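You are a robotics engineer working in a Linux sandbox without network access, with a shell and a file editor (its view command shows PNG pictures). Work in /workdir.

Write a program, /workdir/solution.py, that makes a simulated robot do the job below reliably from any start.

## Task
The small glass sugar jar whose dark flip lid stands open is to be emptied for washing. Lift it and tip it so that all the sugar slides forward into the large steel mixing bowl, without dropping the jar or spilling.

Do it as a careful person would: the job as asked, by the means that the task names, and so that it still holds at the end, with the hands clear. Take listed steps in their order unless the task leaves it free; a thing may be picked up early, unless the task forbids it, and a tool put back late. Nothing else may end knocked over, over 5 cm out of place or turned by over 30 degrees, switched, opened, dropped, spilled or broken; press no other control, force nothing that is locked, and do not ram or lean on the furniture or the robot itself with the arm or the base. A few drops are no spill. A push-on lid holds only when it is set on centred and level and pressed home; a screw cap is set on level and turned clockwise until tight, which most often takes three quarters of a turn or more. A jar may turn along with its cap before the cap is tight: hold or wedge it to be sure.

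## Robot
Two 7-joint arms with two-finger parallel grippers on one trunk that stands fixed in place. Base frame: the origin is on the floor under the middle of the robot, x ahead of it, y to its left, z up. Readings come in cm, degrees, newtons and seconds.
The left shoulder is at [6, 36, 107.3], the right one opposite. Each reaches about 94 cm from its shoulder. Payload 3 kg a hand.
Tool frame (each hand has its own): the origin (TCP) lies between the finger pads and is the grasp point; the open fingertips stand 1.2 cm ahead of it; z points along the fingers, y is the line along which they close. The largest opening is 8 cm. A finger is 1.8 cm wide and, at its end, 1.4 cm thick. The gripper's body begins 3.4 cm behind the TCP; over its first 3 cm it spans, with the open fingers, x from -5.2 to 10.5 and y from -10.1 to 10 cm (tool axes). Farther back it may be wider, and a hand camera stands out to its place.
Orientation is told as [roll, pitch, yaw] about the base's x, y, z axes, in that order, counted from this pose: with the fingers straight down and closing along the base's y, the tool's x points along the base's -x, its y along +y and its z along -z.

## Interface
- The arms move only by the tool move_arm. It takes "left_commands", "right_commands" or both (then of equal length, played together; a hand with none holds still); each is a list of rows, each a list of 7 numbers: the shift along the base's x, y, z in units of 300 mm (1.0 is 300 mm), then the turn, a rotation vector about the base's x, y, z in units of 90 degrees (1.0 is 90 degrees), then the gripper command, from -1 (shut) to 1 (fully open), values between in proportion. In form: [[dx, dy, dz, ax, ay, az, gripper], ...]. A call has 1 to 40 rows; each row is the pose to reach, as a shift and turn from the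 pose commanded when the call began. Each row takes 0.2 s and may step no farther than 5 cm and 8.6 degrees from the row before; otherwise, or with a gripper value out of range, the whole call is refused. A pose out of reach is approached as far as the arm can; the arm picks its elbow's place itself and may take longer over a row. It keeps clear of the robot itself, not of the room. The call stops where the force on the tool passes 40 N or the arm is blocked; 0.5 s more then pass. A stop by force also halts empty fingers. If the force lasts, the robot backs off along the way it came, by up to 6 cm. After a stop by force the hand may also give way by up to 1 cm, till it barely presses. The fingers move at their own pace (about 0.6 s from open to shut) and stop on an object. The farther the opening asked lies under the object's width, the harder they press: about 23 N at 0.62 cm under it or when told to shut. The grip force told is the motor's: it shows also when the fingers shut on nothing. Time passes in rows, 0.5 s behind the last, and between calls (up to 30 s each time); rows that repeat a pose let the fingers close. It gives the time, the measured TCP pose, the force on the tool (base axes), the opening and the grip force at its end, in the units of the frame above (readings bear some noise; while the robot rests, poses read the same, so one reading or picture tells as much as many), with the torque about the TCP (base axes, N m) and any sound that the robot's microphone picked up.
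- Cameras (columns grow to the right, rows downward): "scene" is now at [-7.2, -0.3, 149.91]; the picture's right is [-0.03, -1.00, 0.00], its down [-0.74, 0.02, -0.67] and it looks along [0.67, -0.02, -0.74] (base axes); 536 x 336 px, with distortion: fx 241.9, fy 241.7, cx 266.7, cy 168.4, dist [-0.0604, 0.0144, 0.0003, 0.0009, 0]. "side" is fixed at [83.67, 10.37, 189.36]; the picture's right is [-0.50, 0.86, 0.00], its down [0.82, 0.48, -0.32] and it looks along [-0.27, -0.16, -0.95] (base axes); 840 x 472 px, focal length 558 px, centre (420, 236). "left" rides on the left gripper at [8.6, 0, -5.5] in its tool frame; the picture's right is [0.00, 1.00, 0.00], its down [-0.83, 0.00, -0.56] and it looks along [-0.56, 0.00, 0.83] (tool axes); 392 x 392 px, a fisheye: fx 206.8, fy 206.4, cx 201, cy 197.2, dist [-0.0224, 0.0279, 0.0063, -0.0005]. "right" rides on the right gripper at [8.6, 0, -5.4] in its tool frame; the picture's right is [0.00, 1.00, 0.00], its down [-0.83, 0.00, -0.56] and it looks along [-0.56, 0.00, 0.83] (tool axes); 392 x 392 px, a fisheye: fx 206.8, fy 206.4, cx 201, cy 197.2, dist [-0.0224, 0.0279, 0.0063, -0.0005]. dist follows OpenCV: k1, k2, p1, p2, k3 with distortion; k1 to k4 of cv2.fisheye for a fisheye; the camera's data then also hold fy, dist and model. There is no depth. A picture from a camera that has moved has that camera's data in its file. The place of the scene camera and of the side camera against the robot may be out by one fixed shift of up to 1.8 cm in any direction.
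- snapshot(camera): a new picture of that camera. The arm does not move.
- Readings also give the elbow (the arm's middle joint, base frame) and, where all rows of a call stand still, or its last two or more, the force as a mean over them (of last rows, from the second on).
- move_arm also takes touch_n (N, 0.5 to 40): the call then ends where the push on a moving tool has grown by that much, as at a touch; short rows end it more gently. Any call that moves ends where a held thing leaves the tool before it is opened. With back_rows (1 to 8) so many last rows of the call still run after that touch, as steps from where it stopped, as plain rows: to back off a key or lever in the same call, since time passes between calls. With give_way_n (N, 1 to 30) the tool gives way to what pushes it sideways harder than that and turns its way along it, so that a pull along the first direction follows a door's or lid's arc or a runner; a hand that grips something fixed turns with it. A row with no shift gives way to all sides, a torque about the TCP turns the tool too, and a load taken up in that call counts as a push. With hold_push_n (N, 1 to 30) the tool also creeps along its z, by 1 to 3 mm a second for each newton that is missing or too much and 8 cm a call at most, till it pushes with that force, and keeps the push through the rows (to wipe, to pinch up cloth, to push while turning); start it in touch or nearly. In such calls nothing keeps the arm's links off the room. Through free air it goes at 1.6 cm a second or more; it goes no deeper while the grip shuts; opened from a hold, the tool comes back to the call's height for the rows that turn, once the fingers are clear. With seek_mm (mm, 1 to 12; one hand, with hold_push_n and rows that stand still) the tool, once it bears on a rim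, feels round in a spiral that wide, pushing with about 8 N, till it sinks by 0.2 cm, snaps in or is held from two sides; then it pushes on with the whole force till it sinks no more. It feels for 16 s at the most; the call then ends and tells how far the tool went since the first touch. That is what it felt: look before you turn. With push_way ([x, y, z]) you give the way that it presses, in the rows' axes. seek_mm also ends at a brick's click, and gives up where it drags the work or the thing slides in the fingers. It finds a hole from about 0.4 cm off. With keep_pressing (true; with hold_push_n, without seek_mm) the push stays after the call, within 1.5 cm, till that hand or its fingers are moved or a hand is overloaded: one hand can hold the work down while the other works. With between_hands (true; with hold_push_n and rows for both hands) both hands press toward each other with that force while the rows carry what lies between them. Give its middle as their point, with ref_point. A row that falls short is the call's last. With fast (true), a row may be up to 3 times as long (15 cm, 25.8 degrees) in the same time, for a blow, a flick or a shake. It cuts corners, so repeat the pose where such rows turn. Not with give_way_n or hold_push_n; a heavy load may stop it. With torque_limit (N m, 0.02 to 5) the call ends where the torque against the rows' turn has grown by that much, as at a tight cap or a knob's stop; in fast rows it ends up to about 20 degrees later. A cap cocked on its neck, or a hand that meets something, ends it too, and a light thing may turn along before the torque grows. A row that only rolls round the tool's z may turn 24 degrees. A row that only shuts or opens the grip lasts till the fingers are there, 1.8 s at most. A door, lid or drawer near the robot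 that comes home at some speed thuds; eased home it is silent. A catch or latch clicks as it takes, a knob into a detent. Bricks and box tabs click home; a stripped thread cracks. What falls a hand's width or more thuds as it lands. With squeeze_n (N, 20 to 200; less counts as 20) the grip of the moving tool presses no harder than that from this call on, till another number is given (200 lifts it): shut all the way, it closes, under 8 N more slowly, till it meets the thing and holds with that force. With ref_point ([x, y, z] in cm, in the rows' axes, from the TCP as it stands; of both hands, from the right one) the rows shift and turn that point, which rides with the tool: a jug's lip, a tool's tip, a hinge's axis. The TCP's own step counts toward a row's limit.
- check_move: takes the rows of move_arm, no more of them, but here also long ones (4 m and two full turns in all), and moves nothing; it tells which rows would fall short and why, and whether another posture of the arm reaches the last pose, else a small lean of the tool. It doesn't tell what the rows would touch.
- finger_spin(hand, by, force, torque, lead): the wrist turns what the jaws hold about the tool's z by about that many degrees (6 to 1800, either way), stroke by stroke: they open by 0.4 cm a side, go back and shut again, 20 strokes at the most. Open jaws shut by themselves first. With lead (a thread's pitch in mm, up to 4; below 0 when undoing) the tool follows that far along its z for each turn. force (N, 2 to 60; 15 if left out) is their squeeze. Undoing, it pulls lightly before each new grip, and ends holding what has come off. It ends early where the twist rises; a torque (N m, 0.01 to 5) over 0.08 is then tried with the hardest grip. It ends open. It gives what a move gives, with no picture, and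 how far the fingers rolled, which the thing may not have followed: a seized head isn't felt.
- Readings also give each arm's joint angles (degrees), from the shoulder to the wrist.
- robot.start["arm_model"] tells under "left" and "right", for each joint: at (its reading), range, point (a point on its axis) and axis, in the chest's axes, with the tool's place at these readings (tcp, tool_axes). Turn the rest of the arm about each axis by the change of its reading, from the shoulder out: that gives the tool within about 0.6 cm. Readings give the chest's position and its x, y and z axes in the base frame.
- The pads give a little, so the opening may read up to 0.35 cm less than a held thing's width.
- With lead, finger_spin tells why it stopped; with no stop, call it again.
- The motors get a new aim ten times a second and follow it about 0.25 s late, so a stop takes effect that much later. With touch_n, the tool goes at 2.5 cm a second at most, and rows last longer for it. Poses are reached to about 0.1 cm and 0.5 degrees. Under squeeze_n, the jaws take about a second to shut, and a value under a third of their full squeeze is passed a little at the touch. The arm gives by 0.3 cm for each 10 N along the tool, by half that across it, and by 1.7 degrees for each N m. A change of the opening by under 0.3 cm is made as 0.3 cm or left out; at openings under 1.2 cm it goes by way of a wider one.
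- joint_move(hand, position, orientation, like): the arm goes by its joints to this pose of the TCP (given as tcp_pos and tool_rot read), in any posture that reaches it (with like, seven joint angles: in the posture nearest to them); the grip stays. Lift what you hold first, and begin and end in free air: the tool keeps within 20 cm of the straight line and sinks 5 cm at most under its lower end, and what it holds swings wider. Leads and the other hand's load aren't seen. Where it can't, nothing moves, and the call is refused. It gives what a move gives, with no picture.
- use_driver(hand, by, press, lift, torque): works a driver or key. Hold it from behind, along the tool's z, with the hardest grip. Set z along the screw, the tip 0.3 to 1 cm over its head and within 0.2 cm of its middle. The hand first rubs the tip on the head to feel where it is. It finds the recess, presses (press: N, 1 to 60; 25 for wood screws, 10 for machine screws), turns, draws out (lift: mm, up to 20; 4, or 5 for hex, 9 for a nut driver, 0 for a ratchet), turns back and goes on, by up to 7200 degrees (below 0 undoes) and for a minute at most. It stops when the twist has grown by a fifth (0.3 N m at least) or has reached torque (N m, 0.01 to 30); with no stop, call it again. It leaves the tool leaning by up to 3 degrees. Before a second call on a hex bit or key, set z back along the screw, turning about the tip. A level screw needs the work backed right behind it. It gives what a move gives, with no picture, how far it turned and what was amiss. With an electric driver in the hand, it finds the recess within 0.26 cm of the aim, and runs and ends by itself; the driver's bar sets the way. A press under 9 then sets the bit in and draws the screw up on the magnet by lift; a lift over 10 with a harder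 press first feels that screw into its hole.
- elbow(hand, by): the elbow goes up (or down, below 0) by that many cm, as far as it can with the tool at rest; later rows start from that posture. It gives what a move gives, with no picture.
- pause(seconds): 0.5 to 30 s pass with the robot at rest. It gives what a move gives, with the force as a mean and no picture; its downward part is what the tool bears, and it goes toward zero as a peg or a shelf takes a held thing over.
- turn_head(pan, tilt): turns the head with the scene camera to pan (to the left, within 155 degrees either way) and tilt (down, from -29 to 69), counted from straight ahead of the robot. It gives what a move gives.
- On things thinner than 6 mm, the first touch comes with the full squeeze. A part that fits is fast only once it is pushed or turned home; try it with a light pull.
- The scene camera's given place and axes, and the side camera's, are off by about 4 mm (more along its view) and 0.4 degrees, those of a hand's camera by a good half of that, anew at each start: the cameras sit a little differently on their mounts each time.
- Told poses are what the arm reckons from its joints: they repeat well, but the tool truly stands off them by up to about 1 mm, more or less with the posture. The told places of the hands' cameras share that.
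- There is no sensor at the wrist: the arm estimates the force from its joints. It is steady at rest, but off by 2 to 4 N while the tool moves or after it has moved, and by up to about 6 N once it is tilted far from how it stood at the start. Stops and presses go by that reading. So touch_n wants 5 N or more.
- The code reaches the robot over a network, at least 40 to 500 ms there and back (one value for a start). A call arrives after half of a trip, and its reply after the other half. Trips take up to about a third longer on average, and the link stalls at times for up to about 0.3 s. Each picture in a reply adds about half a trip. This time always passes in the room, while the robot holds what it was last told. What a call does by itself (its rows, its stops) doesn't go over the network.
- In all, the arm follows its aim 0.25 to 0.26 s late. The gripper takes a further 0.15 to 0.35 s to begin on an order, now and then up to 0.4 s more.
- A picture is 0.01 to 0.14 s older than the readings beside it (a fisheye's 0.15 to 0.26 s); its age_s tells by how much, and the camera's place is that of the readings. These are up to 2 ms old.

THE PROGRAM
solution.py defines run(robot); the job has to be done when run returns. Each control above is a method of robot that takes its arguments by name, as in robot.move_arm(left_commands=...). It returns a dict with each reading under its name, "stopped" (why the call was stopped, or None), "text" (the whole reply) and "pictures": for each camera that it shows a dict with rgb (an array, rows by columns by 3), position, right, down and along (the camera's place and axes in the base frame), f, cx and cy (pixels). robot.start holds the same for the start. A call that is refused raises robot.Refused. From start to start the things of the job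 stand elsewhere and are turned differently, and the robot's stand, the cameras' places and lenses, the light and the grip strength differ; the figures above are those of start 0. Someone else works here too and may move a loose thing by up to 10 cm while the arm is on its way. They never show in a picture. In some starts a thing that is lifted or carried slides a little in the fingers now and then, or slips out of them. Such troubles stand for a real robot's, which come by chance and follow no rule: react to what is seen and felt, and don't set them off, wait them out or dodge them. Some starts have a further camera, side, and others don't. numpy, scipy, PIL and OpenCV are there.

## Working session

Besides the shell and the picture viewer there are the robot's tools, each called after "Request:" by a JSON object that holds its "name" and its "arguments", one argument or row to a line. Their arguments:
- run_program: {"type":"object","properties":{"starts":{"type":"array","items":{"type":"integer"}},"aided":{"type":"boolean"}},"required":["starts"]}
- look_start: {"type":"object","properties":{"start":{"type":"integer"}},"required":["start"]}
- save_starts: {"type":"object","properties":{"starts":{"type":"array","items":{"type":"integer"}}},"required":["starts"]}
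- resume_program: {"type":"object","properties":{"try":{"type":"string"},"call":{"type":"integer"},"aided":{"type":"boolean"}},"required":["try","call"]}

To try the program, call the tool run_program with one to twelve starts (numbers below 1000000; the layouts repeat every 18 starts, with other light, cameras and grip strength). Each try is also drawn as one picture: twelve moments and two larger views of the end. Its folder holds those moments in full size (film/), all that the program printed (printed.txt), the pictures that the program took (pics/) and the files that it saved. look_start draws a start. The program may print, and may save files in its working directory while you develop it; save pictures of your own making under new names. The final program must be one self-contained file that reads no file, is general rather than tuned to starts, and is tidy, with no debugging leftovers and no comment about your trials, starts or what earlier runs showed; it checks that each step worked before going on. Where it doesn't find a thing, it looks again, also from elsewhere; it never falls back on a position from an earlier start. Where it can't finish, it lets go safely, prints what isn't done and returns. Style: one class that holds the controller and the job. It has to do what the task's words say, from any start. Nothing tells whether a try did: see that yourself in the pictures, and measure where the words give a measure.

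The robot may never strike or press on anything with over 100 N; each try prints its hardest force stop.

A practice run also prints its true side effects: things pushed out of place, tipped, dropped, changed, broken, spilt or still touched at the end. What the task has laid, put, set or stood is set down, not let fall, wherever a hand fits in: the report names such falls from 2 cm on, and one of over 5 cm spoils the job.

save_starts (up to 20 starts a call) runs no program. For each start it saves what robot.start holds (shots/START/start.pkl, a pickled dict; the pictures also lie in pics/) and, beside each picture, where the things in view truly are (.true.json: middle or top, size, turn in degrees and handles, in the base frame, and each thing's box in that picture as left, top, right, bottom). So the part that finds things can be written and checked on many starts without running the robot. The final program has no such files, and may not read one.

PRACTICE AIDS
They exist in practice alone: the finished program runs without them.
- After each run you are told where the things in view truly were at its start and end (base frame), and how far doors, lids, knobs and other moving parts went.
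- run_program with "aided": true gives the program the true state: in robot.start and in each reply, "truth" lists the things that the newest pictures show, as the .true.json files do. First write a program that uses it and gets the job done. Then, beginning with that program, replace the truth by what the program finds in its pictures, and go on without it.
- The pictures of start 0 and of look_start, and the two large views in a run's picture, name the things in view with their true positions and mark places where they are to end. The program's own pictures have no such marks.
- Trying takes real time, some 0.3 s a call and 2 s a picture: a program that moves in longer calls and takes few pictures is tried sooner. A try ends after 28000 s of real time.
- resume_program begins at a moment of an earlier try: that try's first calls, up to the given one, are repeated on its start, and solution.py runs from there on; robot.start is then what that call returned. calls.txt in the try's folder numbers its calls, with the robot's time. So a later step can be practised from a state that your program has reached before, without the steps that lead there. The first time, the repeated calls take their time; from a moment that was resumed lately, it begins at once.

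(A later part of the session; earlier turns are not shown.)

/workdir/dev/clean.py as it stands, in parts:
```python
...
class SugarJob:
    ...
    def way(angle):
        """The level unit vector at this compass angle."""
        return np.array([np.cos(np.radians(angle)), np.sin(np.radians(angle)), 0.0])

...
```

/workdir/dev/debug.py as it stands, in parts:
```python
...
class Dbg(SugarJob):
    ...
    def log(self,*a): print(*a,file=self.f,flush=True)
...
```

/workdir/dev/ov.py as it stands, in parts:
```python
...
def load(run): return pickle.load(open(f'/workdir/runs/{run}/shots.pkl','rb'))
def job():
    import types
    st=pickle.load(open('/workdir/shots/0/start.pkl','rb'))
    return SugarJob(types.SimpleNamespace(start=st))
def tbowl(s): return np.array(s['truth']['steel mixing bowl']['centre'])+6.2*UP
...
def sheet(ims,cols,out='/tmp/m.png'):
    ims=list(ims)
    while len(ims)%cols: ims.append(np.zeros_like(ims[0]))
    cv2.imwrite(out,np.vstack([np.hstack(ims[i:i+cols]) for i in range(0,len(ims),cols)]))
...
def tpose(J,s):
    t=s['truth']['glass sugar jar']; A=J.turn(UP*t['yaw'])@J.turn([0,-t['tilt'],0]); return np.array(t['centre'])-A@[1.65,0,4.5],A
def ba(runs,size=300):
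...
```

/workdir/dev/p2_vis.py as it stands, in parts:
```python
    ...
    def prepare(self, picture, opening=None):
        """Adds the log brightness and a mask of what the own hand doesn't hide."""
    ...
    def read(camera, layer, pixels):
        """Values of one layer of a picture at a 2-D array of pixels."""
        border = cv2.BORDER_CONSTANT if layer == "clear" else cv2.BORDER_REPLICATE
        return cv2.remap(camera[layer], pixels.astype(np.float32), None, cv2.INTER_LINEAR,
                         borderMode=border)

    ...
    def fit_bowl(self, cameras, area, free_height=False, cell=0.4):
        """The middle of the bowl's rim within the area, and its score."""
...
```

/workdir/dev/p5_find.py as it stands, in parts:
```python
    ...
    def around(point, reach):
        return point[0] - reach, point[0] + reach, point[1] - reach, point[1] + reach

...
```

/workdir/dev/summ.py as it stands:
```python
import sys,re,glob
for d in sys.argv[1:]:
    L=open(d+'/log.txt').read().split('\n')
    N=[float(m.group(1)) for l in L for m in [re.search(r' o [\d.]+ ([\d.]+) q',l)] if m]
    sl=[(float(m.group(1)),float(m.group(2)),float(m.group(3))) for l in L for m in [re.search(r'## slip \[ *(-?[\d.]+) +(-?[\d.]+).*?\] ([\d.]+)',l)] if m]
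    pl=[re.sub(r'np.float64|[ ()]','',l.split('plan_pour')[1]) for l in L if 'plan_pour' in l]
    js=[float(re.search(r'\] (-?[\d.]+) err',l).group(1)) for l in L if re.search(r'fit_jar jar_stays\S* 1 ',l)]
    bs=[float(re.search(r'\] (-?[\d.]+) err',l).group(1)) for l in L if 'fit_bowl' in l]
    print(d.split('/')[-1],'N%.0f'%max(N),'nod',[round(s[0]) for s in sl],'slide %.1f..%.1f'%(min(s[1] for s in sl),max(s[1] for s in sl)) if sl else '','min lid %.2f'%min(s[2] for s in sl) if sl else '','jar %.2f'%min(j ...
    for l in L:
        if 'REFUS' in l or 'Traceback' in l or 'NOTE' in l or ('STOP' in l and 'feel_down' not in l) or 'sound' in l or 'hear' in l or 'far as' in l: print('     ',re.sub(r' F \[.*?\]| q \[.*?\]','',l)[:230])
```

Request:
{"name": "run_program", "arguments": {
  "starts": [29,30,31,32],
  "aided": false
}}

```text
start 29: the program ran to its end; ended at 101 s after 62 calls; force stops 0; side effects: none; picture: runs/013_start29/film.png
truly, at the start (base frame, cm): glass sugar jar middle [72.2, -8.5, 84.5], turned -116.0 degrees; steel mixing bowl middle [73.4, 14.4, 86.2], turned -5.0 degrees; sugar jar lid middle [70.6, -11.7, 92.9], turned to 85.0 degrees (shut 0.0, open 85.0)
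truly, at the end (base frame, cm): glass sugar jar middle [72.2, -8.5, 84.5], turned -116.0 degrees; steel mixing bowl middle [73.4, 14.4, 86.2], turned -5.0 degrees; sugar jar lid middle [70.7, -11.7, 92.9], turned to 84.5 degrees (shut 0.0, open 85.0); garlic bulb middle [93.5, -3.5, 82.6], turned -70.0 degrees; tomato middle [95.2, 3.8, 82.6]; induction plate heat dial middle [96.4, -31.0, 83.7], turned to 210.0 degrees (shut 210.0, open 0.0); tomato middle [95.6, 13.7, 82.6]
truly, parts that move: sugar jar lid turns from 0 (shut) to 85 (open) degrees: 85 at the start, 84.5 to 85 on the way, 84.5 at the end; induction plate heat dial turns from 210 (shut) to 0 (open) degrees: 210 at the start, 210 to 210 on the way, 210 at the end; dial turns from 0 (shut) to 355 (open) degrees: 0 at the start, 0 to 0 on the way, 0 at the end; top drawer slides from 0 (shut) to 475 (open) mm: 0 at the start, 0 to 0 on the way, 0 at the end; left pan cupboard door turns from 0 (shut) to 108 (open) degrees: 0 at the start, 0 to 0 on the way, 0 at the end; kitchen scale tare button slides from 0 (shut) to 2 (open) mm: -0 at the start, -0 to -0 on the way, -0 at the end
Done: the sugar is in the bowl and the empty jar stands on the counter.

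start 30: the program ran to its end; ended at 115 s after 63 calls; force stops 0; side effects: none; picture: runs/013_start30/film.png
truly, at the start (base frame, cm): glass sugar jar middle [79.6, -32.9, 84.5], turned 167.0 degrees; steel mixing bowl middle [67.8, 20.3, 86.2], turned -180.0 degrees; sugar jar lid middle [76.1, -32.1, 92.9], turned to 85.0 degrees (shut 0.0, open 85.0)
truly, at the end (base frame, cm): glass sugar jar middle [79.5, -32.9, 84.5], turned 169.0 degrees; steel mixing bowl middle [67.8, 20.3, 86.2], turned -180.0 degrees; sugar jar lid middle [76.0, -32.3, 92.9], turned to 84.4 degrees (shut 0.0, open 85.0); induction plate heat dial middle [91.4, -36.0, 83.7], turned to 210.0 degrees (shut 210.0, open 0.0); ginger root middle [88.5, -53.0, 81.1], turned -10.0 degrees; garlic bulb middle [88.5, -8.5, 82.6], turned -70.0 degrees; dial middle [90.0, -61.0, 84.8], turned to 0.0 degrees (shut 0.0, open 355.0); wok middle [111.7, -32.8, 93.1], turned -82.0 degrees; kitchen timer middle [90.0, -61.0, 81.7], turned -100.0 degrees; pepper mill's head middle [100.0, -65.0, 94.7], turned to 0.0 degrees (shut 0.0, open 360.0); induction plate middle [109.0, -28.0, 83.2], turned -90.0 degrees; tomato middle [90.2, -1.2, 82.6]
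truly, parts that move: sugar jar lid turns from 0 (shut) to 85 (open) degrees: 85 at the start, 84.3 to 85 on the way, 84.4 at the end; induction plate heat dial turns from 210 (shut) to 0 (open) degrees: 210 at the start, 210 to 210 on the way, 210 at the end; dial turns from 0 (shut) to 355 (open) degrees: 0 at the start, 0 to 0 on the way, 0 at the end; pepper mill's head turns from 0 (shut) to 360 (open) degrees: 0 at the start, 0 to 0 on the way, 0 at the end; kitchen scale tare button slides from 0 (shut) to 2 (open) mm: -0 at the start, -0 to -0 on the way, -0 at the end; top drawer slides from 0 (shut) to 475 (open) mm: 0 at the start, 0 to 0 on the way, 0 at the end
Done: the sugar is in the bowl and the empty jar stands on the counter.

start 31: the program ran to its end; ended at 97 s after 62 calls; force stops 0; side effects: none; picture: runs/013_start31/film.png
truly, at the start (base frame, cm): glass sugar jar middle [65.9, -22.5, 84.5], turned 146.0 degrees; steel mixing bowl middle [68.2, 16.0, 86.2], turned -3.0 degrees; sugar jar lid middle [63.0, -20.5, 92.9], turned to 85.0 degrees (shut 0.0, open 85.0)
truly, at the end (base frame, cm): glass sugar jar middle [66.1, -22.8, 84.5], turned 144.0 degrees; steel mixing bowl middle [68.2, 16.0, 86.2], turned -3.0 degrees; sugar jar lid middle [63.2, -20.7, 92.9], turned to 84.5 degrees (shut 0.0, open 85.0); induction plate heat dial middle [91.4, -31.0, 83.7], turned to 210.0 degrees (shut 210.0, open 0.0); garlic bulb middle [88.5, -3.5, 82.6], turned -70.0 degrees; ginger root middle [88.5, -48.0, 81.1], turned -10.0 degrees
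truly, parts that move: sugar jar lid turns from 0 (shut) to 85 (open) degrees: 85 at the start, 84.4 to 85 on the way, 84.5 at the end; induction plate heat dial turns from 210 (shut) to 0 (open) degrees: 210 at the start, 210 to 210 on the way, 210 at the end; left pan cupboard door turns from 0 (shut) to 108 (open) degrees: 0 at the start, 0 to 0 on the way, 0 at the end; dial turns from 0 (shut) to 355 (open) degrees: 0 at the start, 0 to 0 on the way, 0 at the end; top drawer slides from 0 (shut) to 475 (open) mm: 0 at the start, 0 to 0 on the way, 0 at the end
Done: the sugar is in the bowl and the empty jar stands on the counter.

start 32: the program ran to its end; ended at 143 s after 86 calls; force stops 0; side effects: none; picture: runs/013_start32/film.png
truly, at the start (base frame, cm): glass sugar jar middle [75.7, -8.8, 84.5], turned 12.0 degrees; steel mixing bowl middle [77.0, 18.0, 86.2], turned -90.0 degrees; sugar jar lid middle [79.2, -8.0, 92.9], turned to 85.0 degrees (shut 0.0, open 85.0)
truly, at the end (base frame, cm): glass sugar jar middle [73.5, -13.3, 84.5], turned -104.0 degrees; steel mixing bowl middle [77.0, 18.0, 86.2], turned -90.0 degrees; sugar jar lid middle [72.6, -16.8, 92.9], turned to 84.6 degrees (shut 0.0, open 85.0); garlic bulb middle [93.5, -3.5, 82.6], turned -70.0 degrees; induction plate heat dial middle [96.4, -31.0, 83.7], turned to 210.0 degrees (shut 210.0, open 0.0); tomato middle [95.2, 3.8, 82.6]; tomato middle [95.6, 13.7, 82.6]
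truly, parts that move: sugar jar lid turns from 0 (shut) to 85 (open) degrees: 85 at the start, 84.5 to 85 on the way, 84.6 at the end; kitchen scale tare button slides from 0 (shut) to 2 (open) mm: -0 at the start, -0 to -0 on the way, -0 at the end; induction plate heat dial turns from 210 (shut) to 0 (open) degrees: 210 at the start, 210 to 210 on the way, 210 at the end; top drawer slides from 0 (shut) to 475 (open) mm: 0 at the start, 0 to 0 on the way, 0 at the end; dial turns from 0 (shut) to 355 (open) degrees: 0 at the start, 0 to 0 on the way, 0 at the end; left pan cupboard door turns from 0 (shut) to 108 (open) degrees: 0 at the start, 0 to 0 on the way, 0 at the end
Done: the sugar is in the bowl and the empty jar stands on the counter.
```

```bash
cd /workdir/dev; python3 summ.py ../runs/013_*; python3 -c "
from ov import *
sheet(ba(['013_start%d'%k for k in (29,30,31,32)]),4)"; grep -h "whiteness\|grain" ../runs/013_*/log.txt
```

```text
013_start29 N42 nod [-1, -1, -2, -1, -1, 0, 0, -1, -1] slide 0.1..0.3 min lid 0.86 jar 0.58 bowl 0.50 pour ['15.0,3'] turns 0
013_start30 N38 nod [0, 13, 17, 24, 25, 25, 25, 25, 24] slide -0.9..-0.5 min lid 0.74 jar 0.56 bowl 0.35 pour ['-25.0,3'] turns 0
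013_start31 N25 nod [-2, 2, 8, 11, 12, 12, 13, 12, 12] slide -0.4..-0.1 min lid 0.88 jar 0.63 bowl 0.48 pour ['-15.0,3'] turns 0
013_start32 N29 nod [3, 3, 4, 11, 12, 12, 11, 12, 12] slide -0.4..-0.1 min lid 0.91 jar 0.63 bowl 0.54 pour ['35.0,3'] turns 1
   grain 0.0090 counter 80.30
   whiteness 0.08
   whiteness 0.08
   grain 0.0213 counter 80.57
   grain 0.0071 counter 80.25
   whiteness -0.03
   whiteness -0.03
   grain 0.0283 counter 80.68
   grain 0.0088 counter 80.15
   whiteness -0.07
   whiteness -0.07
   grain 0.0219 counter 80.15
   grain 0.0095 counter 79.85
   whiteness 0.00
   whiteness 0.00
   grain 0.0226 counter 80.00
```

View /tmp/m.png

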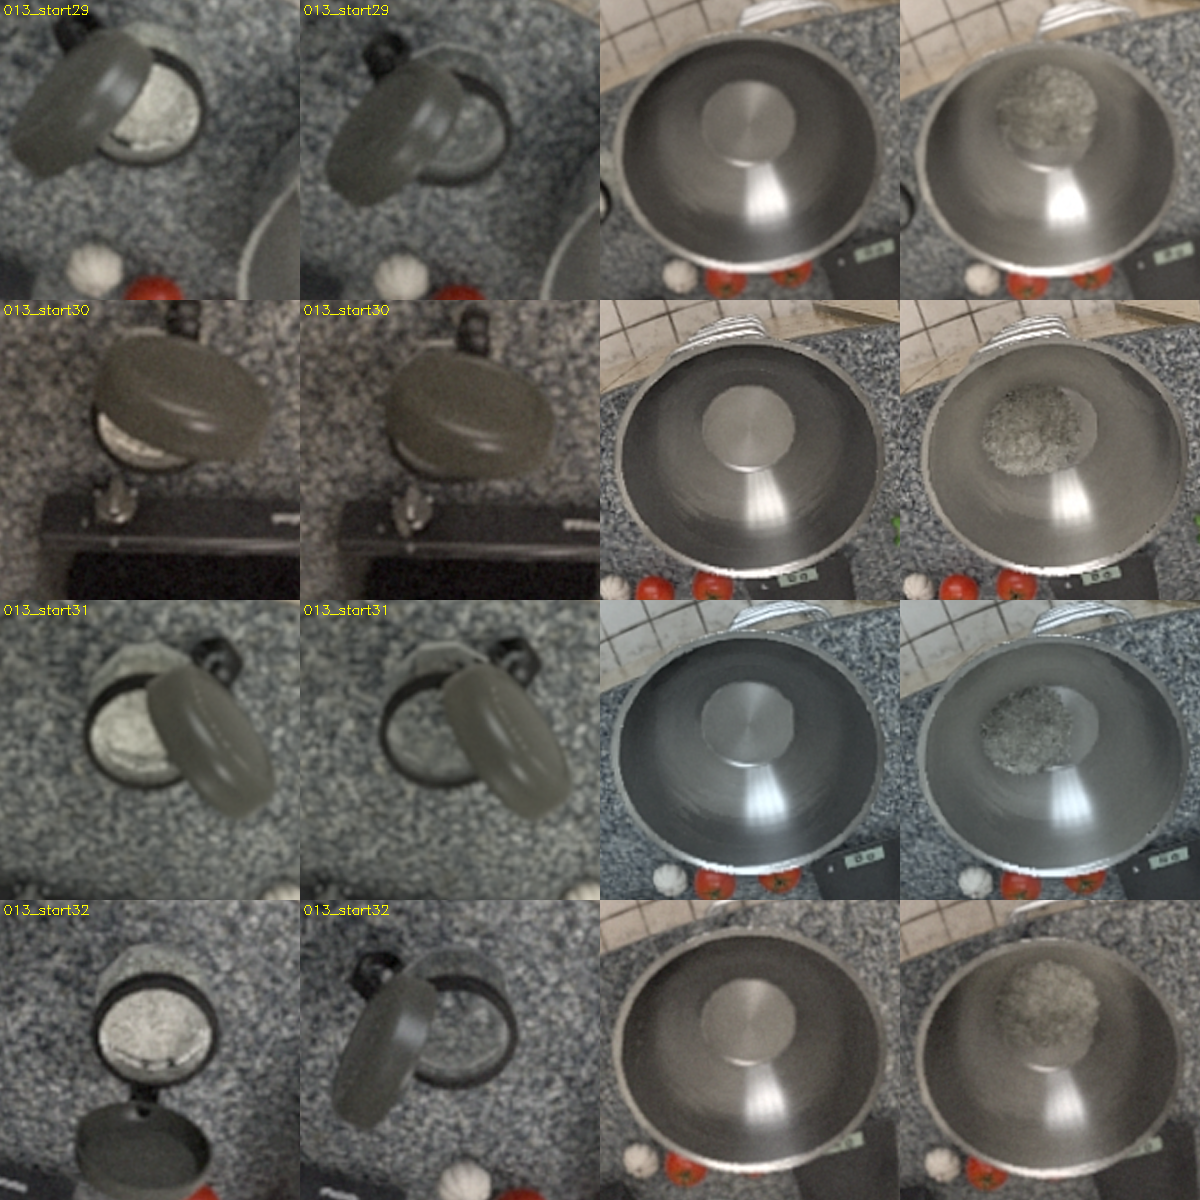

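View /workdir/runs/013_start32/film.png

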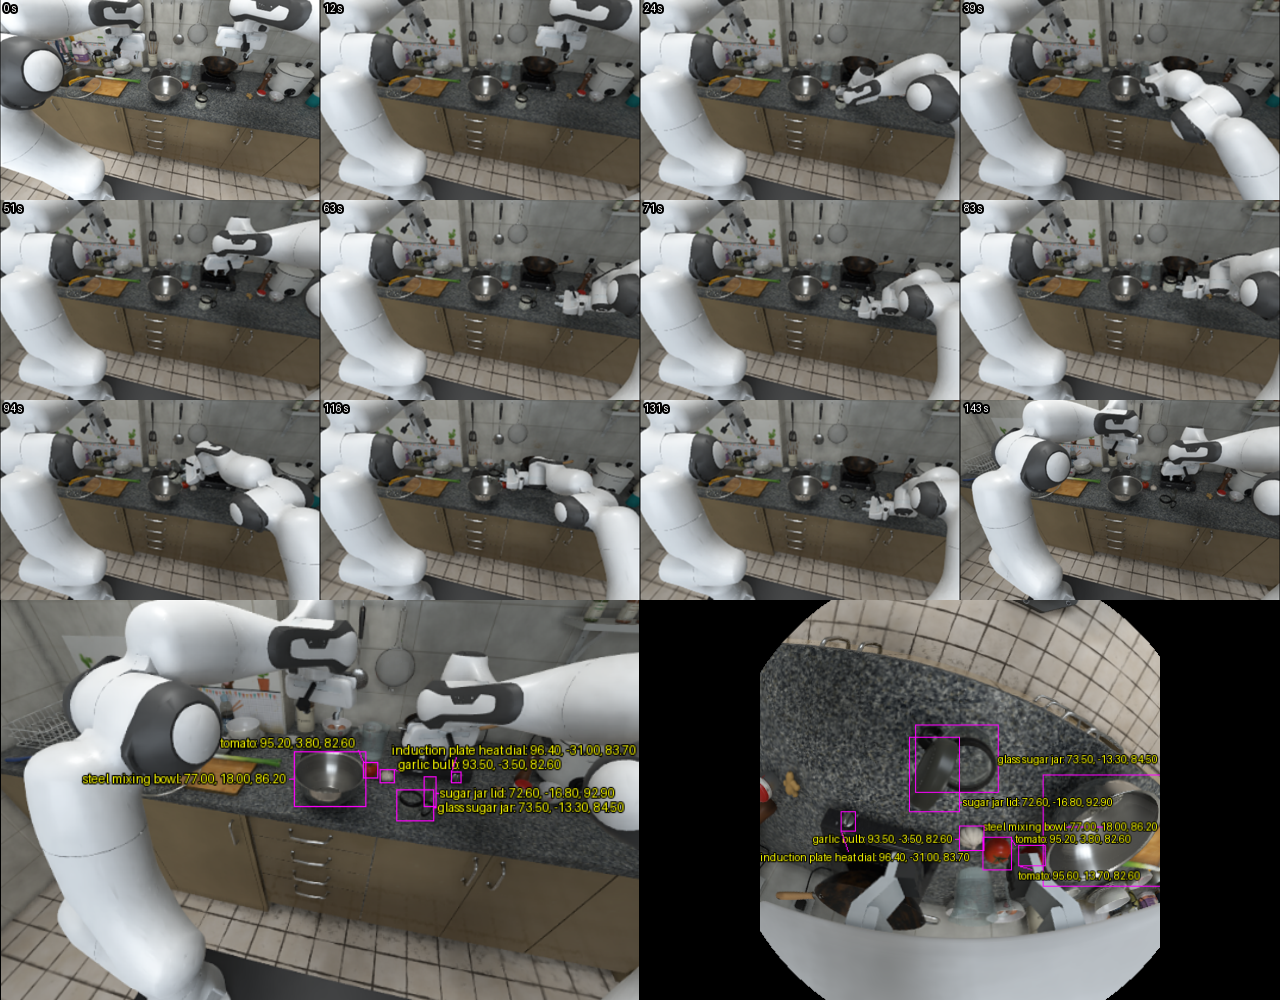

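```bash
cd /workdir/dev; cut -c1-200 ../runs/013_start30/log.txt | sed -e 's/ q \[.*\]//' | sed -n 1,110p; python3 summ.py ../runs/011_* ../runs/012* | cut -c1-110
```

```text
   fit_bowl [67.6 20.4 92.2] 0.35 err None
   fit_jar survey 1 [ 80.6 -33.5  80.2 168. ] 0.62 err(r,s,z,yaw) None
   fit_jar survey 1 [ 81.5 -33.8  80.2 166. ] 0.82 err(r,s,z,yaw) None
   fit_jar survey 1 [ 80.1 -30.9  80.2 168. ] 0.66 err(r,s,z,yaw) None
1 5.6 joint l travel<view_from<look_into_bowl [ 60.9  22.1 117.7] F [1.3, -0.4, -1.5] o 8.0 0.0 
2 6.5 move_ l travel<view_from<look_into_bowl [ 60.9  22.1 117.7] F [1.1, -0.1, -1.5] o 8.0 0.0 
   fit_bowl [68.2 20.4 92.2] 0.69 err None
   grain 0.0071 counter 80.25
4 9.9 joint l travel<view_from<watch_bowl [ 56.8  51.9 127.9] F [1.4, -6.1, -0.8] o 8.0 0.0 
5 10.9 move_ l travel<view_from<watch_bowl [ 56.8  51.9 127.9] F [1.5, -6.0, -1.1] o 8.0 0.0 
   fit_bowl [67.4 19.6 92.2] 0.63 err None
   fit_bowl [67.1 20.6 93.2] 0.57 err None
7 13.2 joint r travel<view_from<inspect_jar [ 74.7 -34.  112.7] F [1.1, 0.6, -0.6] o 8.0 0.1 
8 14.6 move_ r travel<view_from<inspect_jar [ 76.6 -34.  107.9] F [0.1, 0.3, 0.4] o 8.0 0.2 
   fit_jar best_jar<inspect_jar 1 [ 80.2 -33.5  80.7 167. ] 0.76 err(r,s,z,yaw) None
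   fit_jar best_jar<inspect_jar 1 [  84.   -34.7   80.7 -163. ] 0.23 err(r,s,z,yaw) None
   fit_jar best_jar<inspect_jar 1 [ 93.6 -35.6  80.7 165. ] 0.24 err(r,s,z,yaw) None
   fit_bowl [67.3 20.  92.7] 0.67 err None
   take_handle skew 0 {'overview': np.float64(80.25), 'bowl': np.float64(81.2)}
11 17.6 move_ r travel<take_handle<take_handle<empty_jar [ 74.6 -34.  112.7] F [-0.1, 0.0, -1.1] o 4.51 0.0 
12 21.6 joint r travel<take_handle<take_handle<empty_jar [ 63.1 -29.5 113.5] F [1.8, 0.7, -0.4] o 4.51 0.0 
13 22.6 move_ r travel<take_handle<take_handle<empty_jar [ 63.2 -29.5 113.4] F [1.6, 0.1, -0.4] o 4.51 0.0 
14 23.5 move_ r take_handle<take_handle<empty_jar [ 63.2 -29.5 113.4] F [1.5, 0.2, -0.3] o 4.51 0.1 
   fit_bowl [67.3 20.  92.7] 0.70 err None
   fit_jar jar_stays<all_stays<take_handle<take_handle< 1 [ 81.4 -33.2  80.7 167. ] 0.56 err(r,s,z,yaw) None
   fit_jar jar_stays<all_stays<take_handle<take_handle< 2 [ 82.  -33.6  78.1 164. ] 0.38 err(r,s,z,yaw) None
   fit_jar jar_stays<all_stays<take_handle<take_handle< 2 [ 80.8 -33.5  79.8 164. ] 0.34 err(r,s,z,yaw) None
17 26.7 move_ r take_handle<take_handle<empty_jar [ 63.  -28.4  93.5] F [0.7, -0.9, -0.3] o 4.51 0.0 
   fit_bowl [67.8 19.2 91.8] 0.64 err None
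   fit_jar jar_stays<all_stays<take_handle<take_handle< 1 [ 82.3 -33.8  79.8 164. ] 0.60 err(r,s,z,yaw) None
   fit_jar jar_stays<all_stays<take_handle<take_handle< 2 [ 80.4 -33.5  80.4 165. ] 0.47 err(r,s,z,yaw) None
   fit_jar jar_stays<all_stays<take_handle<take_handle< 2 [ 80.4 -33.5  80.6 165. ] 0.47 err(r,s,z,yaw) None
20 28.8 move_ r take_handle<take_handle<empty_jar [ 66.8 -29.9  91.3] F [1.2, 0.9, -0.4] o 4.51 0.0 
   fit_bowl [67.4 19.8 92.6] 0.71 err None
   fit_jar jar_stays<all_stays<take_handle<take_handle< 1 [ 81.5 -33.5  80.6 165. ] 0.66 err(r,s,z,yaw) None
   fit_jar jar_stays<all_stays<take_handle<take_handle< 2 [ 80.4 -33.4  80.6 165. ] 0.47 err(r,s,z,yaw) None
   fit_jar jar_stays<all_stays<take_handle<take_handle< 2 [ 80.4 -33.5  80.7 165. ] 0.47 err(r,s,z,yaw) None
23 31.2 move_ r enter_handle<take_handle<take_handle<empty_j [ 70.8 -30.9  87.8] F [0.5, 0.1, 0.3] o 4.51 0.1 
24 34.8 move_ r enter_handle<take_handle<take_handle<empty_j [ 73.9 -31.7  85.3] F [0.5, -0.2, -1.2] o 4.51 0.1 
25 36.7 move_ r set_gap<enter_handle<take_handle<take_handle [ 73.9 -31.7  85.4] F [0.6, -0.1, -1.1] o 2.3 0.0 
26 38.4 move_ r enter_handle<take_handle<take_handle<empty_j [ 75.5 -32.2  85.3] F [0.9, 1.2, -1.2] o 2.3 0.1 
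27 40.4 move_ r set_gap<take_handle<take_handle<empty_jar [ 75.5 -32.2  85.4] F [0.7, 0.9, -0.7] o 1.34 37.5 
   ## slip [ 0.3 -0.5  5. ] 0.74 open 1.34
29 42.8 move_ r carry<pour<empty_jar [ 75.5 -32.2  87.3] F [1.1, -0.1, -7.2] o 1.34 36.6 
   ## slip [12.9 -0.5  2.6] 0.90 open 1.34
   fit_bowl [67.4 19.9 92.7] 0.71 err None
32 46.8 move_ r carry<pour<empty_jar [ 75.5 -32.2 101.4] F [1.4, 0.2, -6.6] o 1.34 37.1 
   ## slip [17.1 -0.6  3. ] 0.93 open 1.34
   fit_bowl [67.4 19.9 92.7] 0.68 err None
35 check right hand would fall short: row 1, 2, 3, 4, 5 (row 1: the arm is stretched; short by 1.6 cm and 1.0 degrees; another po
36 check every row is in reach
   plan_pour (np.float64(-25.0), 3)
37 55.9 move_ r carry<empty_over_bowl<pour<empty_jar [ 56.8  23.6 103. ] F [0.6, 0.9, -4.8] o 1.31 37.3 
   ## slip [24.3 -0.8  1.8] 0.98 open 1.31
   fit_bowl [67.4 19.9 92.7] 0.58 err None
40 59.3 move_ r carry<tip<empty_over_bowl<pour [ 56.5  24.  103.8] F [0.3, 1.6, -4.3] o 1.31 36.9 
   ## slip [24.6 -0.7  1.2] 0.89 open 1.31
   fit_bowl [67.4 19.9 92.7] 0.60 err None
43 64.1 move_ r carry<tip<tip_out<empty_over_bowl [ 58.9  21.3 104.7] F [0.8, 0.9, -5.6] o 1.31 36.7 
   ## slip [25.2 -0.9  1.8] 0.85 open 1.31
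45 71.3 move_ r carry<tip<tip_out<empty_over_bowl [ 66.1  13.5 108.1] F [2.9, -3.8, -0.4] o 1.31 36.5 
   ## slip [25.2 -0.9  2. ] 0.82 open 1.31
47 74.9 pause r tip_out<empty_over_bowl<pour<empty_jar [ 66.1  13.5 108. ] F [2.9, -3.9, 0.1] o 1.31 37.0 
48 81.8 move_ r carry<tip<empty_over_bowl<pour [ 56.8  23.6 107.2] F [1.7, 0.3, -3.8] o 1.31 37.2 
   ## slip [25.2 -0.8  2. ] 0.97 open 1.31
50 90.2 move_ r carry<put_back<pour<empty_jar [ 75.4 -32.3 101.4] F [0.8, 1.3, -3.0] o 1.31 36.7 
   ## slip [24.3 -0.6  3.6] 0.96 open 1.31
52 93.4 move_ r put_back<pour<empty_jar [ 78.1 -32.9  90.2] F [1.2, 1.2, -2.8] o 1.31 36.8 
53 97.3 move_ r put_back<pour<empty_jar [ 75.5 -32.2  85.5] F [1.2, 0.4, 1.2] o 1.31 37.6 
54 98.5 move_ r feel_down<put_back<pour<empty_jar [ 75.5 -32.2  85.3] F [1.3, 0.0, -0.5] o 1.31 37.5 STOP stopped in row 2 (right hand): the force on the tool ch
55 100.4 move_ r set_gap<let_go<put_back<pour [ 75.5 -32.2  85.3] F [0.7, 0.1, -1.4] o 4.51 0.1 
56 102.3 move_ r let_go<put_back<pour<empty_jar [ 68.1 -30.2  87.4] F [0.6, -0.1, -2.4] o 4.51 0.0 
57 104.7 move_ r travel<view_from<inspect_jar<empty_jar [ 57.9 -31.1 112.7] F [1.4, -0.1, -3.0] o 4.51 0.1 
58 108.7 joint r travel<view_from<inspect_jar<empty_jar [ 73.7 -33.7 112.7] F [0.4, 0.2, -1.1] o 4.51 0.1 
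59 109.8 move_ r travel<view_from<inspect_jar<empty_jar [ 75.4 -33.6 108.3] F [1.7, -1.2, -1.1] o 4.51 0.1 
   fit_jar best_jar<inspect_jar<empty_jar 1 [ 80.2 -33.5  80.7 169. ] 0.70 err(r,s,z,yaw) None
   fit_jar best_jar<inspect_jar<empty_jar 1 [  86.5  -36.1   80.7 -174. ] 0.21 err(r,s,z,yaw) None
   fit_jar best_jar<inspect_jar<empty_jar 1 [ 93.6 -35.3  80.7 166. ] 0.22 err(r,s,z,yaw) None
   whiteness -0.03
   whiteness -0.03
61 113.9 joint l travel<view_from<look_into_bowl [ 60.7  21.7 118. ] F [0.2, 0.2, -1.9] o 8.0 0.1 
62 114.8 move_ l travel<view_from<look_into_bowl [ 60.8  21.6 118.1] F [0.2, -0.6, -1.4] o 8.0 0.1 
   fit_bowl [68.1 20.3 92.7] 0.57 err None
   grain 0.0283 counter 80.68
011_start14 N38 nod [-1, 0, 2, 5, 6, 7, 7, 6, 6] slide -0.4..-0.1 min lid 0.78 jar 0.64 bowl 0.62 pour ['35.0,
011_start15 N37 nod [-2, -2, -3, -2, -2, -2, -1, -2, -2] slide -0.4..-0.2 min lid 0.80 jar 0.55 bowl 0.58 pour
011_start16 N33 nod [-5, -5, -5, -4, -4, -4, -4, -3, -4] slide 0.1..0.3 min lid 0.86 jar 0.65 bowl 0.54 pour [
011_start17 N28 nod [-1, 0, 10, 12, 12, 13, 13, 13, 13] slide -0.7..-0.4 min lid 0.83 jar 0.56 bowl 0.50 pour 
011_start18 N32 nod [-3, -3, -3, -2, -2, -2, -2, -2, -2] slide 0.7..0.9 min lid 0.96 jar 0.58 bowl 0.49 pour [
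011_start19 N26 nod [-2, 7, 10, 11, 11, 11, 11, 11, 11] slide 0.4..0.6 min lid 0.82 jar 0.52 bowl 0.15 pour ['
011_start20 N44 nod [-1, 0, 0, 0, 1, 1, 0, 1, 0] slide 0.3..0.5 min lid 0.79 jar 0.57 bowl 0.54 pour ['25.0,3'
011_start21 N24 nod [3, 10, 15, 16, 16, 16, 17, 16, 16] slide 0.1..0.4 min lid 0.92 jar 0.61 bowl 0.56 pour ['
011_start22 N25 nod [3, 14, 14, 15, 14, 14, 14, 15, 14] slide 0.0..0.3 min lid 0.76 jar 0.54 bowl 0.44 pour ['
011_start23 N31 nod [-3, -4, -3, -3, -3, -2, -3, -3, -3] slide -0.1..0.2 min lid 0.91 jar 0.61 bowl 0.46 pour 
011_start24 N30 nod [-4, -4, -4, -3, -3, -3, -3, -2, -3] slide 0.3..0.5 min lid 0.90 jar 0.57 bowl 0.53 pour [
011_start25 N30 nod [-1, 5, 10, 12, 12, 13, 13, 12, 13] slide -0.4..-0.3 min lid 0.86 jar 0.57 bowl 0.54 pour 
012_start23 N31 nod [-2, 0, 0, 0, 1, 1, 2, 1, 2] slide -0.3..-0.0 min lid 0.77 jar 0.57 bowl 0.46 pour ['25.0,
012_start26 N21 nod [1, 2, 4, 7, 8, 6, 8, 9, 9] slide -0.3..0.0 min lid 0.72 jar 0.65 bowl 0.63 pour ['15.0,3'
012_start27 N25 nod [3, 4, 2, 3, 5, 8, 9, 9, 9, 10, 9] slide -0.3..0.1 min lid 0.51 jar 0.68 bowl 0.57 pour ['
012_start28 N23 nod [2, 1, 1, 2, 2, 2, 4, 2, 2] slide -0.8..-0.5 min lid 0.66 jar 0.64 bowl 0.53 pour ['-35.0,
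```

```bash
cd /workdir/dev; cat > t_grip.py <<'E'
from ov import *
import glob,re
J=job(); np.set_printoptions(precision=2,suppress=True,linewidth=200)
rows=[]
for d in sorted(sum((glob.glob('../runs/'+a) for a in sys.argv[1:]),[])):
    S=load(d.split('/')[-1]); L=open(d+'/log.txt').read()
    N=max(float(m) for m in re.findall(r' o [\d.]+ ([\d.]+) q',L))
    nod=[float(m) for m in re.findall(r'## slip \[ *(-?[\d.]+)',L)]
    k=[i for i,s in enumerate(S) if s['who'].startswith('holds_jar')]
    if not k or not S[k[0]]['truth']: continue
    s=S[k[0]]; p,A=tpose(J,s); p0,A0=tpose(J,S[k[0]-1])
    g=(s['tool'][0]-p)@A; g0=(s['tool'][0]-p0)@A0
    F=[float(m) for m in re.findall(r'carry<pour\S* \[.*?\] F \[.*?, .*?, (.*?)\]',L)]
    F0=[float(m) for m in re.findall(r'set_gap<take_handle\S* \[.*?\] F \[.*?, .*?, (.*?)\]',L)]
    rows.append((nod[4]-nod[0] if len(nod)>4 else -1,d.split('/')[-1],'N%.0f'%N,'grip',g,'before push',g0,'tilt',s['truth']['glass sugar jar']['tilt'],'w %.1f'%(F0[0]-F[0]),'counter %.2f'%s['counter']))
for r in sorted(rows,key=lambda r:r[0]): print('%.0f'%r[0],*r[1:])
E
python3 t_grip.py '009*' '010*' '011*' '012*'
```

```text
0 012_start28 N23 grip [5.67 0.3  3.93] before push [ 4.56 -0.39  3.93] tilt 0 w 4.7 counter 79.30
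1 011_start23 N31 grip [ 5.36 -0.03  5.1 ] before push [ 5.08 -0.19  5.1 ] tilt 0 w 4.6 counter 80.47
1 010_start8 N30 grip [5.6  0.13 4.45] before push [ 4.93 -0.28  4.45] tilt 0 w 3.9 counter 79.79
1 011_start15 N37 grip [5.44 0.03 4.71] before push [ 4.68 -0.16  4.71] tilt 0 w 5.1 counter 80.11
1 010_start2 N30 grip [5.47 0.1  4.67] before push [ 4.84 -0.02  4.67] tilt 0 w 4.2 counter 80.00
1 011_start24 N30 grip [5.27 0.02 5.44] before push [ 5.27 -0.33  5.44] tilt 0 w 5.5 counter 80.82
1 010_start11 N26 grip [ 5.4  -0.02  4.86] before push [ 4.82 -0.04  4.86] tilt 0 w 3.3 counter 80.23
1 011_start18 N32 grip [5.23 0.02 5.31] before push [ 5.27 -0.13  5.31] tilt 0 w 3.5 counter 80.70
1 011_start16 N33 grip [ 5.13 -0.06  5.45] before push [ 5.08 -0.19  5.45] tilt 0 w 2.4 counter 80.77
2 011_start20 N44 grip [5.24 0.02 5.21] before push [ 4.95 -0.04  5.21] tilt 0 w 3.5 counter 80.58
2 010_start10 N27 grip [5.45 0.05 4.8 ] before push [ 4.99 -0.09  4.8 ] tilt 0 w 7.3 counter 80.13
2 012_start27 N25 grip [ 5.6  -0.25  4.76] before push [5.   0.15 4.76] tilt 0 w 4.4 counter 80.11
2 010_start1 N35 grip [5.26 0.   5.4 ] before push [ 5.26 -0.2   5.4 ] tilt 0 w 5.0 counter 80.81
2 010_start3 N29 grip [ 5.27 -0.    5.53] before push [ 4.91 -0.14  5.53] tilt 0 w 3.7 counter 80.87
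2 010_start5 N28 grip [5.33 0.01 5.02] before push [ 4.33 -0.22  5.02] tilt 0 w 6.4 counter 80.22
2 012_start23 N31 grip [ 5.52 -0.12  5.02] before push [ 5.3  -0.08  5.02] tilt 0 w 5.3 counter 80.40
3 010_start6 N22 grip [ 5.22 -0.06  5.3 ] before push [ 4.9  -0.23  5.3 ] tilt 0 w 7.3 counter 80.62
7 012_start26 N21 grip [ 5.61 -0.25  4.77] before push [5.14 0.02 4.77] tilt 0 w 6.3 counter 80.14
7 011_start14 N38 grip [ 5.3  -0.    4.72] before push [4.64 0.06 4.72] tilt 0 w 5.4 counter 80.10
9 010_start9 N30 grip [5.31 0.02 5.13] before push [ 4.66 -0.19  5.13] tilt 0 w 2.1 counter 80.48
10 009_start4 N21 grip [ 5.34 -0.1   5.21] before push [5.08 0.07 5.21] tilt 0 w 5.1 counter 80.62
10 011_start22 N25 grip [ 5.55 -0.15  4.9 ] before push [4.8  0.07 4.9 ] tilt 0 w 4.0 counter 80.25
11 009_start7 N20 grip [ 5.36 -0.07  4.97] before push [4.72 0.   4.97] tilt 0 w 3.8 counter 80.36
13 011_start17 N28 grip [5.44 0.07 4.36] before push [4.69 0.22 4.36] tilt 0 w 6.7 counter 79.73
13 010_start13 N22 grip [ 5.38 -0.03  5.15] before push [4.97 0.05 5.15] tilt 0 w 4.5 counter 80.52
13 011_start19 N26 grip [5.29 0.   5.33] before push [5.22 0.07 5.33] tilt 0 w 6.1 counter 80.72
13 009_start0 N21 grip [ 5.3  -0.02  5.03] before push [ 4.53 -0.22  5.03] tilt 0 w 5.7 counter 80.43
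14 009_start12 N19 grip [ 5.37 -0.02  5.  ] before push [ 4.79 -0.03  5.  ] tilt 0 w 5.5 counter 80.47
14 011_start21 N24 grip [5.31 0.03 4.99] before push [4.76 0.04 4.99] tilt 0 w 3.8 counter 80.42
14 011_start25 N30 grip [5.38 0.01 4.81] before push [ 4.72 -0.19  4.81] tilt 0 w 4.2 counter 80.12
```

```bash
cd /workdir/dev; grep -n "fit_bowl" ../runs/011_start19/log.txt | head -5; cat > t_b2.py <<'E'
from ov import *
import glob,time
J=job(); np.set_printoptions(precision=2,suppress=True,linewidth=200); rng=np.random.default_rng(0); cv2.setNumThreads(1)
R=[]
for d in sorted(sum((glob.glob('../runs/'+a) for a in('010*','011*','012*')),[])):
    S=load(d.split('/')[-1])
    for s in S:
        if s['name']!='left': continue
        cam=J.prepare(s['cam'],s['opening']); T=tbowl(s)
        if np.linalg.norm(cam['position']-T)>45: continue
        row=[]
        for dz in (-1.5,-.7,0,.7,1.5,2.2):
            J.counter=80+dz
            p,sc=J.fit_bowl([cam],J.around(T+rng.uniform(0,3)*J.way(rng.uniform(0,360)),14))
            row.append(sc)
            if sc<0.36: print(d,s['n'],dz,p-T,round(sc,2))
        R.append(row)
R=np.array(R); print(len(R),R.min(0),R.mean(0))
E
python3 t_b2.py
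```

```text
1:   fit_bowl [68.8 12.4 91.4] 0.73 err [-0.1  0.4 -1. ]
7:   fit_bowl [76.6  2.4 91.4] 0.15 err [ 7.7 -9.6 -1. ]
8:   fit_bowl [68.6 12.8 91.4] 0.77 err [-0.3  0.8 -1. ]
11:   fit_bowl [69.  11.6 91.4] 0.58 err [ 0.1 -0.4 -1. ]
17:   fit_bowl [69.  11.6 91.4] 0.61 err [ 0.1 -0.4 -1. ]
../runs/010_start1 3 -1.5 [  5.51 -11.45  -1.9 ] 0.21
../runs/010_start1 3 -0.7 [11.17 -9.99 -1.1 ] 0.21
../runs/010_start1 56 -1.5 [10.67 -7.46 -1.9 ] 0.19
../runs/010_start10 3 -1.5 [ 1.68 -1.57 -1.9 ] 0.33
../runs/010_start10 3 -0.7 [ 10.42 -10.36  -1.1 ] 0.2
../runs/010_start11 3 -1.5 [ 12.53 -10.07  -1.9 ] 0.22
../runs/010_start11 3 -0.7 [ 1.86 12.36 -1.1 ] 0.2
../runs/010_start11 57 -1.5 [12.39 -9.9  -1.9 ] 0.24
../runs/010_start13 3 -1.5 [  5.67 -10.37  -1.9 ] 0.21
../runs/010_start13 3 -0.7 [ 4.91 -9.57 -1.1 ] 0.19
../runs/010_start13 56 -1.5 [ 1.58 -0.99 -1.9 ] 0.34
../runs/010_start2 3 -1.5 [-2.36  6.07 -1.9 ] 0.19
../runs/010_start2 3 -0.7 [-2.83  6.8  -1.1 ] 0.21
../runs/010_start2 77 -1.5 [ 2.24  1.63 -1.9 ] 0.24
../runs/010_start2 77 -0.7 [ 1.81 -0.47 -1.1 ] 0.34
../runs/010_start2 77 2.2 [0.31 1.03 1.8 ] 0.27
../runs/010_start3 3 -1.5 [-2.39  5.39 -1.9 ] 0.17
../runs/010_start3 3 -0.7 [ 1.32 12.65 -1.1 ] 0.16
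../runs/010_start3 3 2.2 [-1.41  1.41  1.8 ] 0.34
../runs/010_start3 77 -1.5 [ 8.79 -7.95 -1.9 ] 0.16
../runs/010_start5 3 -1.5 [ 0.63 12.8  -1.9 ] 0.18
../runs/010_start5 78 -1.5 [12.53 -3.33 -1.9 ] 0.17
../runs/010_start6 3 -0.7 [11.83 -7.78 -1.1 ] 0.17
../runs/010_start6 58 -1.5 [  5.4  -10.27  -1.9 ] 0.2
../runs/010_start6 58 -0.7 [ 1.15 -0.77 -1.1 ] 0.31
../runs/010_start8 3 -1.5 [ 0.28 -6.77 -1.9 ] 0.19
../runs/010_start8 3 2.2 [-2.42  1.5   1.8 ] 0.36
../runs/010_start8 92 -1.5 [ 1.01 -1.29 -1.9 ] 0.29
../runs/010_start8 92 2.2 [-1.96  1.76  1.8 ] 0.35
../runs/010_start9 3 -1.5 [  2.62 -13.    -1.9 ] 0.21
../runs/010_start9 3 -0.7 [  2.42 -11.92  -1.1 ] 0.19
../runs/010_start9 57 -1.5 [ 0.96  4.09 -1.9 ] 0.23
../runs/010_start9 57 2.2 [-0.29  0.45  1.8 ] 0.34
../runs/011_start14 3 -1.5 [ 7.08 -8.38 -1.9 ] 0.17
../runs/011_start14 3 2.2 [-2.52  1.02  1.8 ] 0.35
../runs/011_start14 78 -1.5 [ 0.83  4.18 -1.9 ] 0.23
../runs/011_start14 78 1.5 [0.15 0.4  1.1 ] 0.35
../runs/011_start15 3 -1.5 [ 1.06  4.14 -1.9 ] 0.2
../runs/011_start15 3 2.2 [-1.8   1.47  1.8 ] 0.34
../runs/011_start15 58 -1.5 [ 1.2  -1.24 -1.9 ] 0.32
../runs/011_start15 58 1.5 [0.02 0.73 1.1 ] 0.35
../runs/011_start15 58 2.2 [-2.45  0.32  1.8 ] 0.32
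../runs/011_start16 3 -1.5 [  7.02 -10.25  -1.9 ] 0.26
../runs/011_start16 3 -0.7 [ 2.65 -6.13 -1.1 ] 0.28
../runs/011_start16 58 -1.5 [  6.72 -10.55  -1.9 ] 0.23
../runs/011_start17 3 -1.5 [ 1.25 12.84 -1.9 ] 0.2
../runs/011_start17 3 -0.7 [ 9.23 -8.98 -1.1 ] 0.23
../runs/011_start17 56 -1.5 [ 0.62 11.69 -1.9 ] 0.2
../runs/011_start18 3 -1.5 [  4.58 -11.78  -1.9 ] 0.25
../runs/011_start18 3 -0.7 [  4.18 -11.44  -1.1 ] 0.22
../runs/011_start18 3 2.2 [-2.26  0.87  1.8 ] 0.35
../runs/011_start18 77 -1.5 [  4.53 -12.06  -1.9 ] 0.21
../runs/011_start19 3 -1.5 [  4.68 -10.7   -1.9 ] 0.22
../runs/011_start19 3 -0.7 [10.74 -9.37 -1.1 ] 0.22
../runs/011_start19 57 -1.5 [  4.64 -10.55  -1.9 ] 0.21
../runs/011_start20 3 -1.5 [-2.73  5.7  -1.9 ] 0.19
../runs/011_start20 77 -1.5 [ 0.72  3.96 -1.9 ] 0.2
../runs/011_start21 3 -1.5 [ 8.61 -9.72 -1.9 ] 0.16
../runs/011_start21 3 2.2 [-2.77  0.99  1.8 ] 0.35
../runs/011_start21 77 -1.5 [ 0.63  4.22 -1.9 ] 0.24
../runs/011_start22 3 -1.5 [ 1.81 12.68 -1.9 ] 0.18
../runs/011_start22 3 -0.7 [ 1.97 12.27 -1.1 ] 0.24
../runs/011_start22 57 -1.5 [ 4.86 11.61 -1.9 ] 0.18
../runs/011_start23 3 -1.5 [ 0.66 12.77 -1.9 ] 0.21
../runs/011_start23 3 2.2 [-2.38  0.79  1.8 ] 0.35
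../runs/011_start24 3 -1.5 [ 0.76  9.01 -1.9 ] 0.18
../runs/011_start25 3 -1.5 [-3.25 -8.41 -1.9 ] 0.19
../runs/011_start25 57 -1.5 [ 0.46 -1.2  -1.9 ] 0.25
../runs/011_start25 57 2.2 [-2.92  1.3   1.8 ] 0.34
../runs/012_start23 3 -1.5 [ 0.99  3.65 -1.9 ] 0.19
../runs/012_start23 3 1.5 [0.5 0.3 1.1] 0.35
../runs/012_start23 3 2.2 [-2.43  0.45  1.8 ] 0.34
../runs/012_start23 79 2.2 [-2.29 -0.32  1.8 ] 0.35
../runs/012_start26 3 -1.5 [-2.9   5.83 -1.9 ] 0.22
../runs/012_start26 3 -0.7 [-0.21 -7.25 -1.1 ] 0.2
../runs/012_start26 77 -1.5 [-3.24  6.11 -1.9 ] 0.21
../runs/012_start26 77 -0.7 [ 0.07  4.34 -1.1 ] 0.21
../runs/012_start27 3 -1.5 [  8.32 -10.78  -1.9 ] 0.21
../runs/012_start27 3 -0.7 [  2.41 -11.27  -1.1 ] 0.21
../runs/012_start27 3 2.2 [-0.13  1.06  1.8 ] 0.33
../runs/012_start27 82 -1.5 [ 1.04  4.43 -1.9 ] 0.21
../runs/012_start27 82 2.2 [-0.15  0.79  1.8 ] 0.32
../runs/012_start28 3 -1.5 [12.14 -8.17 -1.9 ] 0.17
51 [0.16 0.16 0.58 0.43 0.35 0.27] [0.24 0.55 0.76 0.71 0.46 0.39]
```

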